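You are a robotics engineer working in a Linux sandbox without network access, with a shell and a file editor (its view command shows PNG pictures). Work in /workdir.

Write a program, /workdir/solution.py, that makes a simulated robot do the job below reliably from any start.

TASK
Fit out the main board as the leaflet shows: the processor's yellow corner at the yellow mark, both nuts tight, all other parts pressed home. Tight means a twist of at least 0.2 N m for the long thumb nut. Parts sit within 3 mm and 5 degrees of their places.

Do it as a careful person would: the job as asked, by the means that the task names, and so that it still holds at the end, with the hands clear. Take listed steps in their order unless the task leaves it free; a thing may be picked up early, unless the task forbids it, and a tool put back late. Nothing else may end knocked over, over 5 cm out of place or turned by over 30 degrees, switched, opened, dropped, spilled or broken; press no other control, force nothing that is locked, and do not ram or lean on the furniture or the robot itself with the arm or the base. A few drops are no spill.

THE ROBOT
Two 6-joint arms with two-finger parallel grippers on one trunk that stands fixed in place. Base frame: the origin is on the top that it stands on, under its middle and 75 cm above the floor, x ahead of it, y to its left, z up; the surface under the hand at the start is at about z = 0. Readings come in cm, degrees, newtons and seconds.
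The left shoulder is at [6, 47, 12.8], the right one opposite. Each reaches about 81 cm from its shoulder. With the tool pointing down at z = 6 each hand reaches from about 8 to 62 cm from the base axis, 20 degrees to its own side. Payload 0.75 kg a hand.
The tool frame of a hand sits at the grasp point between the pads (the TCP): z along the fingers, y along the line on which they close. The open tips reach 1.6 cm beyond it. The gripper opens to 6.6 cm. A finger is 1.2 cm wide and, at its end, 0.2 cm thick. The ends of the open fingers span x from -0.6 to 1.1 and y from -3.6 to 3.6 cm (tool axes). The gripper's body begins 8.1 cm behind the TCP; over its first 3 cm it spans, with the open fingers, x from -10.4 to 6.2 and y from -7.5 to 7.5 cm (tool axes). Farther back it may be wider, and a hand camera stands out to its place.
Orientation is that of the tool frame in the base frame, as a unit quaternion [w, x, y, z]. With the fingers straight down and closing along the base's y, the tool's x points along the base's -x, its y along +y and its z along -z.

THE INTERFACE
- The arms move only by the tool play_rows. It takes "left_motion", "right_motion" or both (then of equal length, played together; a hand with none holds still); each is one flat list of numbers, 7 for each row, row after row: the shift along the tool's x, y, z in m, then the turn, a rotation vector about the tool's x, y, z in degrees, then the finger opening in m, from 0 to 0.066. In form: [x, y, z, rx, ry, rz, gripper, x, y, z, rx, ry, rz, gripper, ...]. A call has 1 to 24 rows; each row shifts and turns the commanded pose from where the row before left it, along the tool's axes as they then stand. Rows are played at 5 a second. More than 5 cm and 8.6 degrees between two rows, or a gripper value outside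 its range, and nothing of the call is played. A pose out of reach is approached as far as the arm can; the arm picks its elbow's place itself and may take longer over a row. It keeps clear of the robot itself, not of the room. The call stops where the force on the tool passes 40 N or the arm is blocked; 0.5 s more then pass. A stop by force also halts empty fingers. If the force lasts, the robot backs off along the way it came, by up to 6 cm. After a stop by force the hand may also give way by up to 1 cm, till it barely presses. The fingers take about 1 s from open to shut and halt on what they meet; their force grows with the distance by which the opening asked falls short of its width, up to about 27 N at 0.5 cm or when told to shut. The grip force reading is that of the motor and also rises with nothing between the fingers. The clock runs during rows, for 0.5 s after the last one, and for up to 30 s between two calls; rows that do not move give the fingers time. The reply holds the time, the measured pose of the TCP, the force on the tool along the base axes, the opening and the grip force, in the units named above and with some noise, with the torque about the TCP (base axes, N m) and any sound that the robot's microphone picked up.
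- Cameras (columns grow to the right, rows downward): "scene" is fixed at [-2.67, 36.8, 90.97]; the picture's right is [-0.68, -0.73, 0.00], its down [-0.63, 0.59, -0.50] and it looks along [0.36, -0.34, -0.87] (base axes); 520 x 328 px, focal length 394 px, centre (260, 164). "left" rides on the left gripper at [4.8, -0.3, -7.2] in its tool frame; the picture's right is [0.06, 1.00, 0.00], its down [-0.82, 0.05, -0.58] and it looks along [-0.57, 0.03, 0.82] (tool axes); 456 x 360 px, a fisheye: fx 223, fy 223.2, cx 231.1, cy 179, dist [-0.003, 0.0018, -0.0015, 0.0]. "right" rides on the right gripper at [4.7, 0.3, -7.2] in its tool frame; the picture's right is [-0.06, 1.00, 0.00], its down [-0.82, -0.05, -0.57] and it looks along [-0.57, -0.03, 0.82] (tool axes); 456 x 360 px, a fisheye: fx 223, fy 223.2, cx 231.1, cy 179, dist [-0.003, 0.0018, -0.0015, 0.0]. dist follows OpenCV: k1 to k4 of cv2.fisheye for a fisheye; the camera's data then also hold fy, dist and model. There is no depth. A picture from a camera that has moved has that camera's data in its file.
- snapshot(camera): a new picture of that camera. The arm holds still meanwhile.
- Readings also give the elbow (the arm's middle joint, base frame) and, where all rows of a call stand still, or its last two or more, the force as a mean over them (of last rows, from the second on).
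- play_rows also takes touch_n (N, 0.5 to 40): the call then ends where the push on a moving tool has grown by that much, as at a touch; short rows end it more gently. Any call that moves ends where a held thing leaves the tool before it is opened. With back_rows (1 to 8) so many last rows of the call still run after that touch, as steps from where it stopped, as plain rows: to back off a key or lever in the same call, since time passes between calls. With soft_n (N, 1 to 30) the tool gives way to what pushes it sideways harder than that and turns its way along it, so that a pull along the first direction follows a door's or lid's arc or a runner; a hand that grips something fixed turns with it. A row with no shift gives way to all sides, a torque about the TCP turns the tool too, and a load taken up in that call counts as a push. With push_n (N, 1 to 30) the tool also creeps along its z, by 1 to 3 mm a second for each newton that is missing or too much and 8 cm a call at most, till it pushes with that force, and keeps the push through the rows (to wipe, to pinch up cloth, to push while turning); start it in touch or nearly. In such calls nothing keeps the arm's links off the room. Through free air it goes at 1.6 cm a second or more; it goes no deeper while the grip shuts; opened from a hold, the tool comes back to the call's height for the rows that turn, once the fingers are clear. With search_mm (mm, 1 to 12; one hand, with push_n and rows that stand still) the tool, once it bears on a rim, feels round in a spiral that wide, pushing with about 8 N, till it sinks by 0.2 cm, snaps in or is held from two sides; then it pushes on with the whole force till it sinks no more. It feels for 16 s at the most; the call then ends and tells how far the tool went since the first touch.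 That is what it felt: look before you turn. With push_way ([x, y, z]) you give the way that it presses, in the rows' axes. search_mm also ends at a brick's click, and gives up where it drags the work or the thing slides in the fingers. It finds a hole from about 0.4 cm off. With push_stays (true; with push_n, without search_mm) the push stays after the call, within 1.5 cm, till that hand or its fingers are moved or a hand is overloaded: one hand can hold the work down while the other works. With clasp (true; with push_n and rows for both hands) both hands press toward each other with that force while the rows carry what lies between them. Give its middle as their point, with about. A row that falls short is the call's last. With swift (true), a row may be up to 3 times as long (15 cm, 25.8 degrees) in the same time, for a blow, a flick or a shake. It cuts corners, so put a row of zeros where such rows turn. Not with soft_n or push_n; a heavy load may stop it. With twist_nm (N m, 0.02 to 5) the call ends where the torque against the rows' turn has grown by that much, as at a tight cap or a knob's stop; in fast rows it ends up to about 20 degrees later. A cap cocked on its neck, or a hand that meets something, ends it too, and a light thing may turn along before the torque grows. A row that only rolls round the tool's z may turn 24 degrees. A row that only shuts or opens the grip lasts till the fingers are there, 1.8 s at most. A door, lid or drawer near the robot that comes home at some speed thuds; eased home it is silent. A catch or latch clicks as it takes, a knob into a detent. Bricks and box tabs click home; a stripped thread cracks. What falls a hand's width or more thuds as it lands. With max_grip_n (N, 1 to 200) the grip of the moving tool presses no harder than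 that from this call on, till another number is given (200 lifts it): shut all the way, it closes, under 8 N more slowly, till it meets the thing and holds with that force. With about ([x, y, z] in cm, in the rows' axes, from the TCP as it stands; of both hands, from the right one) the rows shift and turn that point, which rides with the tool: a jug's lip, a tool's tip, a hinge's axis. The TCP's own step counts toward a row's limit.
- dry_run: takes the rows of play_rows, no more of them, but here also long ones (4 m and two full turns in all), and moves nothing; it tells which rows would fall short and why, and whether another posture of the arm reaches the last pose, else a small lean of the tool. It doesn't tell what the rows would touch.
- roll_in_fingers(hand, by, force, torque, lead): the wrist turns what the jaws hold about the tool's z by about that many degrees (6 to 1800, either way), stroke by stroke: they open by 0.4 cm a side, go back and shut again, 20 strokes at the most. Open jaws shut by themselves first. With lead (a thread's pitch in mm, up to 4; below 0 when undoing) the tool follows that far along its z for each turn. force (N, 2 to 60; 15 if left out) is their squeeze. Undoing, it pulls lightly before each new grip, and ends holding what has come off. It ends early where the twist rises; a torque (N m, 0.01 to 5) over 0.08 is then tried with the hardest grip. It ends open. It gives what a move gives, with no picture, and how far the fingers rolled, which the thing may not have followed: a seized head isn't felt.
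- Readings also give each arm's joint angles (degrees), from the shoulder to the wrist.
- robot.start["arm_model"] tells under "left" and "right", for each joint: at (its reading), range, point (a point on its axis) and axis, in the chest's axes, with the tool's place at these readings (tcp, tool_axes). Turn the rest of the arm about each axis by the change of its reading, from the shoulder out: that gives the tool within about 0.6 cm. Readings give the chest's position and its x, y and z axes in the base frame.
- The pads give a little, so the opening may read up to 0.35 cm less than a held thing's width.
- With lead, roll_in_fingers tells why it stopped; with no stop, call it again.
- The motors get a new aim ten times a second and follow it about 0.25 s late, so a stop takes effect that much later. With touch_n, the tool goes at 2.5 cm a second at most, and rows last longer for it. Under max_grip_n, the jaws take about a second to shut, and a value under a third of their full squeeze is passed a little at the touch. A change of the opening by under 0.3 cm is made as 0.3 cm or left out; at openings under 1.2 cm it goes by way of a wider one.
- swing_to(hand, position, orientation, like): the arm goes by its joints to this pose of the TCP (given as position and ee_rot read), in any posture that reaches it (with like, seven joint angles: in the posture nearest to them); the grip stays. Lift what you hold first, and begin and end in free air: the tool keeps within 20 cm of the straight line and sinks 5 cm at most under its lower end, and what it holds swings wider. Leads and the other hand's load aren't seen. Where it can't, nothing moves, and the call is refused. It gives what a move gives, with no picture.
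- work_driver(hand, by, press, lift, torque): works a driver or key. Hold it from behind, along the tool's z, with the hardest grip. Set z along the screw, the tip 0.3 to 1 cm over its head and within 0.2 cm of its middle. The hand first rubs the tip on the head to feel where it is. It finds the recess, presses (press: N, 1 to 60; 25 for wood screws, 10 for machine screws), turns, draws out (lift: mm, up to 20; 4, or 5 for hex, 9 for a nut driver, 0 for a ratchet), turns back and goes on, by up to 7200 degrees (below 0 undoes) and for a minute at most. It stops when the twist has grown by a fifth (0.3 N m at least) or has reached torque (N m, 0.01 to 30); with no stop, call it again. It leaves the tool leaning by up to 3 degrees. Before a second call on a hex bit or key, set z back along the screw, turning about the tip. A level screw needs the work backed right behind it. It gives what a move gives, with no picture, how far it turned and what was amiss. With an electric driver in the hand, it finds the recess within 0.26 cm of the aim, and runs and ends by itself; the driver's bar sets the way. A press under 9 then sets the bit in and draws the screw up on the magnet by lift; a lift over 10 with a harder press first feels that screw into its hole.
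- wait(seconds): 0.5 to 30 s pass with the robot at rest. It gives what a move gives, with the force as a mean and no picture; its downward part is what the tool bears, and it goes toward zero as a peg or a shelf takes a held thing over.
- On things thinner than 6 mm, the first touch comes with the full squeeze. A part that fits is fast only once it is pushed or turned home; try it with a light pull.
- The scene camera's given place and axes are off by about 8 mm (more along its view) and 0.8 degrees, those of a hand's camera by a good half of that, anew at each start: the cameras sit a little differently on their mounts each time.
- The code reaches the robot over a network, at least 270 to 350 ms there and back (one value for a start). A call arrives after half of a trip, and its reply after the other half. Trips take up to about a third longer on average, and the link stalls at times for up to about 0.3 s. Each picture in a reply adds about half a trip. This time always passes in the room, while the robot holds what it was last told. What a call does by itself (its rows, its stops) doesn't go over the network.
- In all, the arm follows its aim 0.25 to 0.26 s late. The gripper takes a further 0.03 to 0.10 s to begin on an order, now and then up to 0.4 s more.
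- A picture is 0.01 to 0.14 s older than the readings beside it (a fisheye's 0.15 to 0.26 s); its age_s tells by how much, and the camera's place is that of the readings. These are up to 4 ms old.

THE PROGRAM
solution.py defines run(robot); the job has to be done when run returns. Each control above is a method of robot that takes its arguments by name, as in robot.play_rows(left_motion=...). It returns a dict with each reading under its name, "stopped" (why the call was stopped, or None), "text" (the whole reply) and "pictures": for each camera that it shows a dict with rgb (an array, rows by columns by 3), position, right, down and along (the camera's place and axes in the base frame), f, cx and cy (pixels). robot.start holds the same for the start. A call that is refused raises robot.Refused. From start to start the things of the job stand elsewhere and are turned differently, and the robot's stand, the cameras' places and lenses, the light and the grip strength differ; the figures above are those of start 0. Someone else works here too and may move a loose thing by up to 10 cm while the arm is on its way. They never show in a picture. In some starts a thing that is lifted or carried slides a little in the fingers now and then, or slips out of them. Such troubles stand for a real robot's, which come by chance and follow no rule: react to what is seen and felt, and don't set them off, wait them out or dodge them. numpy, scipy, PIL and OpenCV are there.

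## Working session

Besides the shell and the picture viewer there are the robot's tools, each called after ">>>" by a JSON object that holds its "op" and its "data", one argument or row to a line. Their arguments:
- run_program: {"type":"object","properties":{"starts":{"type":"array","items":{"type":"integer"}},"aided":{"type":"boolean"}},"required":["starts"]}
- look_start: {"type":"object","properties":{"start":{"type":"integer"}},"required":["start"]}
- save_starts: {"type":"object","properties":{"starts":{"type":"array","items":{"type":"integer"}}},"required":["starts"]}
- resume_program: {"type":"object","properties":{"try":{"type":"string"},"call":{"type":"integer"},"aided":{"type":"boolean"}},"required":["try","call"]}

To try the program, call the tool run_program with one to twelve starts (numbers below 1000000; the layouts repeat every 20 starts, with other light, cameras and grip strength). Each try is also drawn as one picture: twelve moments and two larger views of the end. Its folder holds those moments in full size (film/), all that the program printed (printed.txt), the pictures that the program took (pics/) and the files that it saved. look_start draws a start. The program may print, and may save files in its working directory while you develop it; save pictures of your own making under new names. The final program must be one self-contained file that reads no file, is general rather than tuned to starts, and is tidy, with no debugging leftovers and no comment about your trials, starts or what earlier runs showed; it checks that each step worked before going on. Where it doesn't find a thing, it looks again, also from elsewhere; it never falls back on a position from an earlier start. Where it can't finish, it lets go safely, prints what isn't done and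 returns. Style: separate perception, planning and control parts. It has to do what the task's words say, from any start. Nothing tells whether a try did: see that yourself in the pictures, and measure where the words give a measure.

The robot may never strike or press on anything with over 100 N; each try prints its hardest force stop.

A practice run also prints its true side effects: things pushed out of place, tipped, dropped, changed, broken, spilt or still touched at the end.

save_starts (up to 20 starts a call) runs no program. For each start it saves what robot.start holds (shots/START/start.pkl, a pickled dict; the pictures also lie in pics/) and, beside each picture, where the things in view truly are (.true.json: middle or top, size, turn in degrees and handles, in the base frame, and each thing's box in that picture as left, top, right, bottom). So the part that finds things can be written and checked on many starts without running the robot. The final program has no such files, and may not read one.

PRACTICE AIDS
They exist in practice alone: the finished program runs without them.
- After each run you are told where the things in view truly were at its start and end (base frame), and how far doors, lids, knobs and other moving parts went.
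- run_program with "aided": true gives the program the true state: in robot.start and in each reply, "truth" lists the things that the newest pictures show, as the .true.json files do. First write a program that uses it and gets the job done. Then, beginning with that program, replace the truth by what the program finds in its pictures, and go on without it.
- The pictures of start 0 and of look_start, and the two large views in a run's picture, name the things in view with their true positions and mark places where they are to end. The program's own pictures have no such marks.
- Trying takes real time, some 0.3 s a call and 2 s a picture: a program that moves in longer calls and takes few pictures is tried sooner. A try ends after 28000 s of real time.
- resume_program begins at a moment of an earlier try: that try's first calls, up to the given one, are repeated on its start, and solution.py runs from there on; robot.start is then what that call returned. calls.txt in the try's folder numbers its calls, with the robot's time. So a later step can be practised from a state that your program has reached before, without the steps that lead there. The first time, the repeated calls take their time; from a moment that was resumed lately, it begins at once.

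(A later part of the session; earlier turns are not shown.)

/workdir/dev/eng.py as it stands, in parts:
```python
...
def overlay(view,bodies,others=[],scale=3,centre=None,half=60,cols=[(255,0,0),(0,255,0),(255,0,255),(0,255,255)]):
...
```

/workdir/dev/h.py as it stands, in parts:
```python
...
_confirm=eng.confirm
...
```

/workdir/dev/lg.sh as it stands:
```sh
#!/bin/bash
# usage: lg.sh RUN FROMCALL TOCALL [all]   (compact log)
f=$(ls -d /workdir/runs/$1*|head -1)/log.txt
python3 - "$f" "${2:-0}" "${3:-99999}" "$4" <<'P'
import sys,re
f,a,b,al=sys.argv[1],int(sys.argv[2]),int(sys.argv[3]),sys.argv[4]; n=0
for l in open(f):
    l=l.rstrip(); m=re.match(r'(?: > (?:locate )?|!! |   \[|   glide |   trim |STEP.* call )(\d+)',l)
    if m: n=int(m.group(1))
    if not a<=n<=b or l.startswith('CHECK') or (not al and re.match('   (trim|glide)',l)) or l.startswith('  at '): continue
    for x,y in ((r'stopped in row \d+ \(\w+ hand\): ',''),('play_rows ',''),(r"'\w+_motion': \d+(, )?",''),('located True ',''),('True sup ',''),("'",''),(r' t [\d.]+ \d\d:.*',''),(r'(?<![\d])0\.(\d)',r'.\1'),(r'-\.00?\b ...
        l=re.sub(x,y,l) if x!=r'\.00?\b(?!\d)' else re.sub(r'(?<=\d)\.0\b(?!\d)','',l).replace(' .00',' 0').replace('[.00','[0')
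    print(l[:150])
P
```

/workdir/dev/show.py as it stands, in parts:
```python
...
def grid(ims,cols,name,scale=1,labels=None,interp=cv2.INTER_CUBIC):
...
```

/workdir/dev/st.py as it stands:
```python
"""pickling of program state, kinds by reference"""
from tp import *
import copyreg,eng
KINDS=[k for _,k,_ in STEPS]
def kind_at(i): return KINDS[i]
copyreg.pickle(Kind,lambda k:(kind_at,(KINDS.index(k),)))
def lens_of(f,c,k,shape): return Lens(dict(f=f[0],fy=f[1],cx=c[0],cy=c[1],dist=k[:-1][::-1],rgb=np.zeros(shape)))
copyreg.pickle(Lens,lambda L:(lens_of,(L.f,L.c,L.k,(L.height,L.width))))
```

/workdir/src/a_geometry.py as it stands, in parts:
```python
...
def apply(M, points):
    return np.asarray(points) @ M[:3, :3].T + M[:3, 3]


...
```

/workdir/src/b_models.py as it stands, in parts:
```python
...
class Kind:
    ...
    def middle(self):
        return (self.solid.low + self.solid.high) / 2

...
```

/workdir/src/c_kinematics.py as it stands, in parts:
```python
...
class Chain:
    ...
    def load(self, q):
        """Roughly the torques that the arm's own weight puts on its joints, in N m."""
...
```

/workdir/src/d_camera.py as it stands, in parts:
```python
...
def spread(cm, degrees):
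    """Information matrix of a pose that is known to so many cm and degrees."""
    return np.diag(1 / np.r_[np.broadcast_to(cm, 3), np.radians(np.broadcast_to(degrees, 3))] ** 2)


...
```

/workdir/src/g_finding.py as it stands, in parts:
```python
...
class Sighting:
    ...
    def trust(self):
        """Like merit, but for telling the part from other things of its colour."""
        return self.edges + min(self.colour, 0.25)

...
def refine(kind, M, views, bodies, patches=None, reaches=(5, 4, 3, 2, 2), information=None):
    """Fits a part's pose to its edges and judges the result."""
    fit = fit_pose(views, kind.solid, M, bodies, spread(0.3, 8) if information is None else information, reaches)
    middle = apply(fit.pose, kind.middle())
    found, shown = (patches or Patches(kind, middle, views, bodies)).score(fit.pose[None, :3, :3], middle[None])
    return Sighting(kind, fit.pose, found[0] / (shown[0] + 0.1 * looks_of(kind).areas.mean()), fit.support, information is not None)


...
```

```bash
cd /workdir; dev/lg.sh 024_start3 712 800 | head -60; sed -n '/^class Eyes/,$p' src/e_calibration.py
```

```text
 [712] heard: snap
 bore 28 to [-.02 -.20 -.07 | -.5 .1 -.3] True
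STEP 15 red card call 714
 > 714 pick l w1.8 t12 c7.8
 confirm ok [.01 0 -.04 | .5 .1 .2] T[-.06 -.04 -.10] yaw 0/-53 tilt 94/93
 closed [.15 .06 .14 | .1 -.1 -.4] then [.03 -.02 .05 | .0 0 .0]
 held .67 n 143 [.13 .02 .03 | -.4 -.5 0] w 1.68 T[.07 .08 -.05] yaw 2/-54 tilt 93/94
 > 724 hand r w.8 t45 c7.4
 held .86 n 137 [.02 -.01 -.01 | -.4 .8 .0] w 1.68 T[.06 .07 .07] yaw 112/91 tilt 101/101
 closed [-.09 .03 .05 | .0 .4 -.2] then [.25 -.06 -.12 | .0 -.1 0]
 held .57 n 126 [-.42 .13 .55 | -.3 4.8 -1.8] w .70 T[.34 .48 -.21] yaw 112/97 tilt 101/99
 > 737 hand l w.8 t43 c3.8
 held .73 n 125 [.04 -.05 -.09 | .7 .1 1] w .68 T[.06 .04 -.60] yaw 0/91 tilt 47/43
 closed [-.01 -.07 .05 | -.2 -.1 .1] then [.04 -.05 -.03 | -.1 .1 0]
 held .82 n 46 [.09 -.01 -.46 | -.3 4.7 .4] w .56 T[-.01 .05 -.01] yaw 0/91 tilt 47/47
 > 750 seat l w.8 t5 c.1
 held .69 n 45 [-.02 0 -.07 | .3 .6 .2] w .56 T[-.04 .04 0] yaw -90/-0 tilt 0/1
 wr< [-.01 -.01 .84 | .2 .0 .6]
 wr> [-.03 .12 .39 | .6 .0 -.2]
 [761] heard: snap
 bore 12 to [-.01 -.11 -.06 | .2 .1 0] True
STEP 16 green card call 763
 > 763 pick l w.8 t15 c.6
 confirm ok [-.02 .02 .01 | .4 .1 .2] T[.03 .03 -.04] yaw -90/-0 tilt 2/0
 closed [-.07 -.11 -.06 | .1 .2 .2] then [-.02 .15 -.04 | .1 -.1 .1]
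 held .84 n 58 [.02 .01 -.03 | .0 -.9 .1] w .68 T[.08 .02 -.12] yaw -90/-0 tilt 1/1
 > 771 seat l w.8 t16 c.2
 held .55 n 58 [.01 .01 -.01 | 0 .1 .3] w .68 T[.01 -.03 -.06] yaw -90/-0 tilt 1/0
 wr< [-.03 .03 .85 | .1 -.1 -.1]
 wr> [-.04 .05 .37 | .2 .3 .0]
 [778] heard: snap
 bore 12 to [.02 -.04 .05 | 0 -.1 -.2] True
END 781 2058.2 15:51:36 rss 538 cpu 228
class Eyes:
    """Turns the hands' pictures into views with true poses and even colours, and keeps the calibration up to date."""

    def __init__(self, start, chains):
        pictures = start["pictures"]
        self.lenses = {side: Lens(pictures[side]) for side in SIDES}
        mounts = {side: inv(read_pose(start, side)) @ read_camera(pictures[side]) for side in SIDES}
        self.calibration = Calibration(chains, mounts)
        self.gains = {side: np.ones(3) for side in SIDES}
        self.trims = {side: np.eye(4) for side in SIDES}

    def readings(self, side, picture):
        return self.calibration.chains[side].inverse(read_camera(picture) @ inv(self.calibration.mounts[side]))

    def see_fingers(self, side, picture, opening):
        """Learns from the sight of the empty fingers how the camera sits on the hand."""
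        lens = self.lenses[side]
        view = View(np.array(picture["rgb"], np.uint8), lens, self.calibration.mount(side), lens.usable)
        fit = locate_camera(view, Solid(finger_pieces(opening, FINGER[:2]), 0.1), np.linalg.inv(spread(0.3, 0.5)), [])
        if fit.support > 0.45:
            self.calibration.learn(side, None, fit.pose, fit.information)

    def raw_view(self, side, picture, opening):
        lens, mount = self.lenses[side], self.calibration.mount(side)
        coarse = lens.grid[::2, ::2]
        hits = cast([(Solid(finger_pieces(opening), 100), np.eye(4))], mount[:3, 3], coarse.reshape(-1, 3) @ mount[:3, :3].T)
        fingers = cv2.resize((hits.body == 0).reshape(coarse.shape[:2]).astype(np.uint8), (lens.width, lens.height))
        free = lens.usable & (cv2.dilate(fingers, np.ones((7, 7))) == 0)
        return View(np.array(picture["rgb"], np.uint8), lens, self.calibration.camera(side, self.readings(side, picture)), free)

    def find_stand(self, side, picture, opening):
        """Looks for the kit with nothing known of its place; tells whether it was found."""
        calibration, found = self.calibration, []
        calibration.stand = np.eye(4)
        for kit in find_kit(self.raw_view(side, picture, opening)):
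            calibration.stand = inv(kit)
            view = self.raw_view(side, picture, opening)
            found.append((locate_camera(view, KIT, calibration.doubt(side, self.readings(side, picture)), GROUND), inv(kit)))
        fit, calibration.stand = max(found, key=lambda f: f[0].support)
        return fit.support > 0.5 and fit.count > 300

    def develop(self, side, picture, opening, bodies, learn=True):
        """The view that a picture gives; bodies are the parts that may hide the kit."""
        calibration, q = self.calibration, self.readings(side, picture)
        view = self.raw_view(side, picture, opening)
        fit = locate_camera(view, KIT, calibration.doubt(side, q), bodies + GROUND)
        view.located = fit.support > 0.45 and fit.count > 150
        if view.located:
            if learn:
                calibration.learn(side, q, fit.pose, fit.information)
            model, W = calibration.camera(side, q), np.linalg.inv(calibration.doubt(side, q))
            view.pose = nudge(model, np.linalg.solve(W + fit.information, fit.information @ difference(fit.pose, model)))
        self.trims[side] = view.pose @ inv(calibration.camera(side, q))
        self.balance(side, view, bodies)
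        return view

    def balance(self, side, view, bodies):
        """Scales the picture's colours so that mat, table and board have their known ones."""
        rays, seen = view.lens.grid[::7, ::7][view.free[::7, ::7]], view.rgb[::7, ::7][view.free[::7, ::7]]
        rays = rays @ view.pose[:3, :3].T
        hits = cast([(KIT, np.eye(4))] + bodies + GROUND, view.pose[:3, 3], rays)
        places = view.pose[:3, 3] + rays * hits.depth[:, None]
        usable = (hits.normal[:, 2] > 0.9) & (np.abs(places[:, :2] - [-6, 0]) < [24, 37]).all(1) & (seen.max(1) < 253)
        for surfaces in ([MAT], [MAT, TABLE, LAMINATE]):
            chosen = usable & (hits.colour[:, None] == np.array(surfaces)).all(2).any(1)
            if chosen.sum() > 120:
                self.gains[side] = np.median(hits.colour[chosen] / (seen[chosen] + 0.5), axis=0)
                break
        view.gain = self.gains[side].astype(np.float32)

    def tool(self, side, q):
        return self.trims[side] @ self.calibration.tool(side, q)

    def posture(self, side, M):
        return self.calibration.posture(side, inv(self.trims[side]) @ M)
```

```bash
cd /workdir/dev; cat > t30.py <<'E'
import os; os.chdir('/tmp')
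from h import *
import glob
rows=[]
for f in sorted(glob.glob('/workdir/runs/024_*/data/*_confirm.pkl')):
    D=pickle.load(open(f,'rb')); i=D['i']; kind=STEPS[i][1]; v=D['view']
    bodies=[(KIT,np.eye(4))]+[(STEPS[j][1].solid,M) for j,M in enumerate(D['poses']) if M is not None and j!=i]+GROUND
    s=refine(kind,D['poses'][i],[v],bodies,reaches=(6,4,3,2),information=spread(0.1,2.5))
    rows.append((STEPS[i][0],f.split('/')[-3][4:]+'/'+f[-16:-12],s.edges,s.colour,s,v,bodies))
import collections
by=collections.defaultdict(list)
for r in rows: by[r[0].replace('first ','').replace('second ','')].append(r)
for k,L in by.items(): print(k,' '.join(f'{r[2]:.2f}/{r[3]:.2f}' for r in sorted(L,key=lambda r:r[2])))
bad=sorted(rows,key=lambda r:r[4].trust())[:18]
ims=[cv2.resize(overlay(r[5],[(r[4].kind.solid,r[4].pose)],r[6],3,apply(r[4].pose,r[4].kind.middle()),50 if r[4].kind.solid.radius<4.5 else 110),(300,300),interpolation=cv2.INTER_AREA) for r in bad]
grid(ims,6,'a',labels=[f'{r[1]} {r[2]:.2f}/{r[3]:.2f}' for r in bad])
E
python3 t30.py
```

```text
processor 0.69/0.68 0.78/0.69 0.78/0.64 0.81/0.41 0.81/0.38 0.82/0.72 0.87/0.68 0.88/0.59 0.90/0.69 0.90/0.70 0.92/0.53 0.95/0.47
beeper 0.18/0.43 0.50/0.43 0.53/0.66 0.64/0.75 0.64/0.54 0.67/0.41 0.68/0.62 0.69/0.70 0.70/0.40 0.70/0.62 0.73/0.47 0.73/0.50 0.75/0.53 0.77/0.25 0.81/0.38 1.00/0.64
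chipset cooler 0.01/-0.98 0.25/0.30 0.29/0.41 0.33/0.60 0.35/0.51 0.36/0.52 0.42/0.49 0.44/0.64 0.48/0.61 0.51/0.71 0.53/0.51 0.55/0.69 0.65/0.63 0.65/0.48
teal module 0.49/0.69 0.51/0.71 0.56/0.63 0.71/0.68 0.78/0.69 0.88/0.75 0.88/0.71 0.90/0.69 0.92/0.61 0.93/0.59 0.94/0.69
purple module 0.50/0.66 0.66/0.76 0.70/0.72 0.70/0.74 0.73/0.71 0.75/0.72 0.75/0.75 0.76/0.73 0.80/0.78 0.85/0.77 0.86/0.58
orange module 0.64/0.42 0.67/0.68 0.69/0.66 0.80/0.65 0.92/0.65 0.97/0.62 0.99/0.61
white plug 0.31/0.28 0.34/0.32 0.47/0.10 0.50/0.74 0.51/-0.18 0.53/-0.17 0.55/-0.24 0.56/0.34 0.66/0.58 0.67/0.12 0.68/0.02 0.70/0.85 0.71/0.13 0.76/0.18 0.76/0.66 0.89/0.79 0.96/0.13
yellow plug 0.00/-0.77 0.60/0.72 0.64/0.37 0.73/0.62 0.74/0.65 0.77/0.64 0.79/0.75 0.80/0.69 0.81/0.76 0.84/0.75 0.84/0.74 0.88/0.74
heat sink 0.69/-0.03 0.70/0.65 0.72/0.56 0.77/0.67 0.78/0.80 0.79/0.05 0.90/0.06
nut 0.15/-0.77 0.39/0.73 0.44/0.73 0.50/0.55 0.66/0.76 0.66/0.76 0.66/0.76 0.67/0.69 0.70/0.62 0.76/0.71 0.82/0.80 0.84/0.70 0.89/0.74 0.98/0.31
fan 0.75/0.64
memory module 0.98/0.49 1.00/0.53
red card 0.79/0.59
green card 0.71/0.61
```

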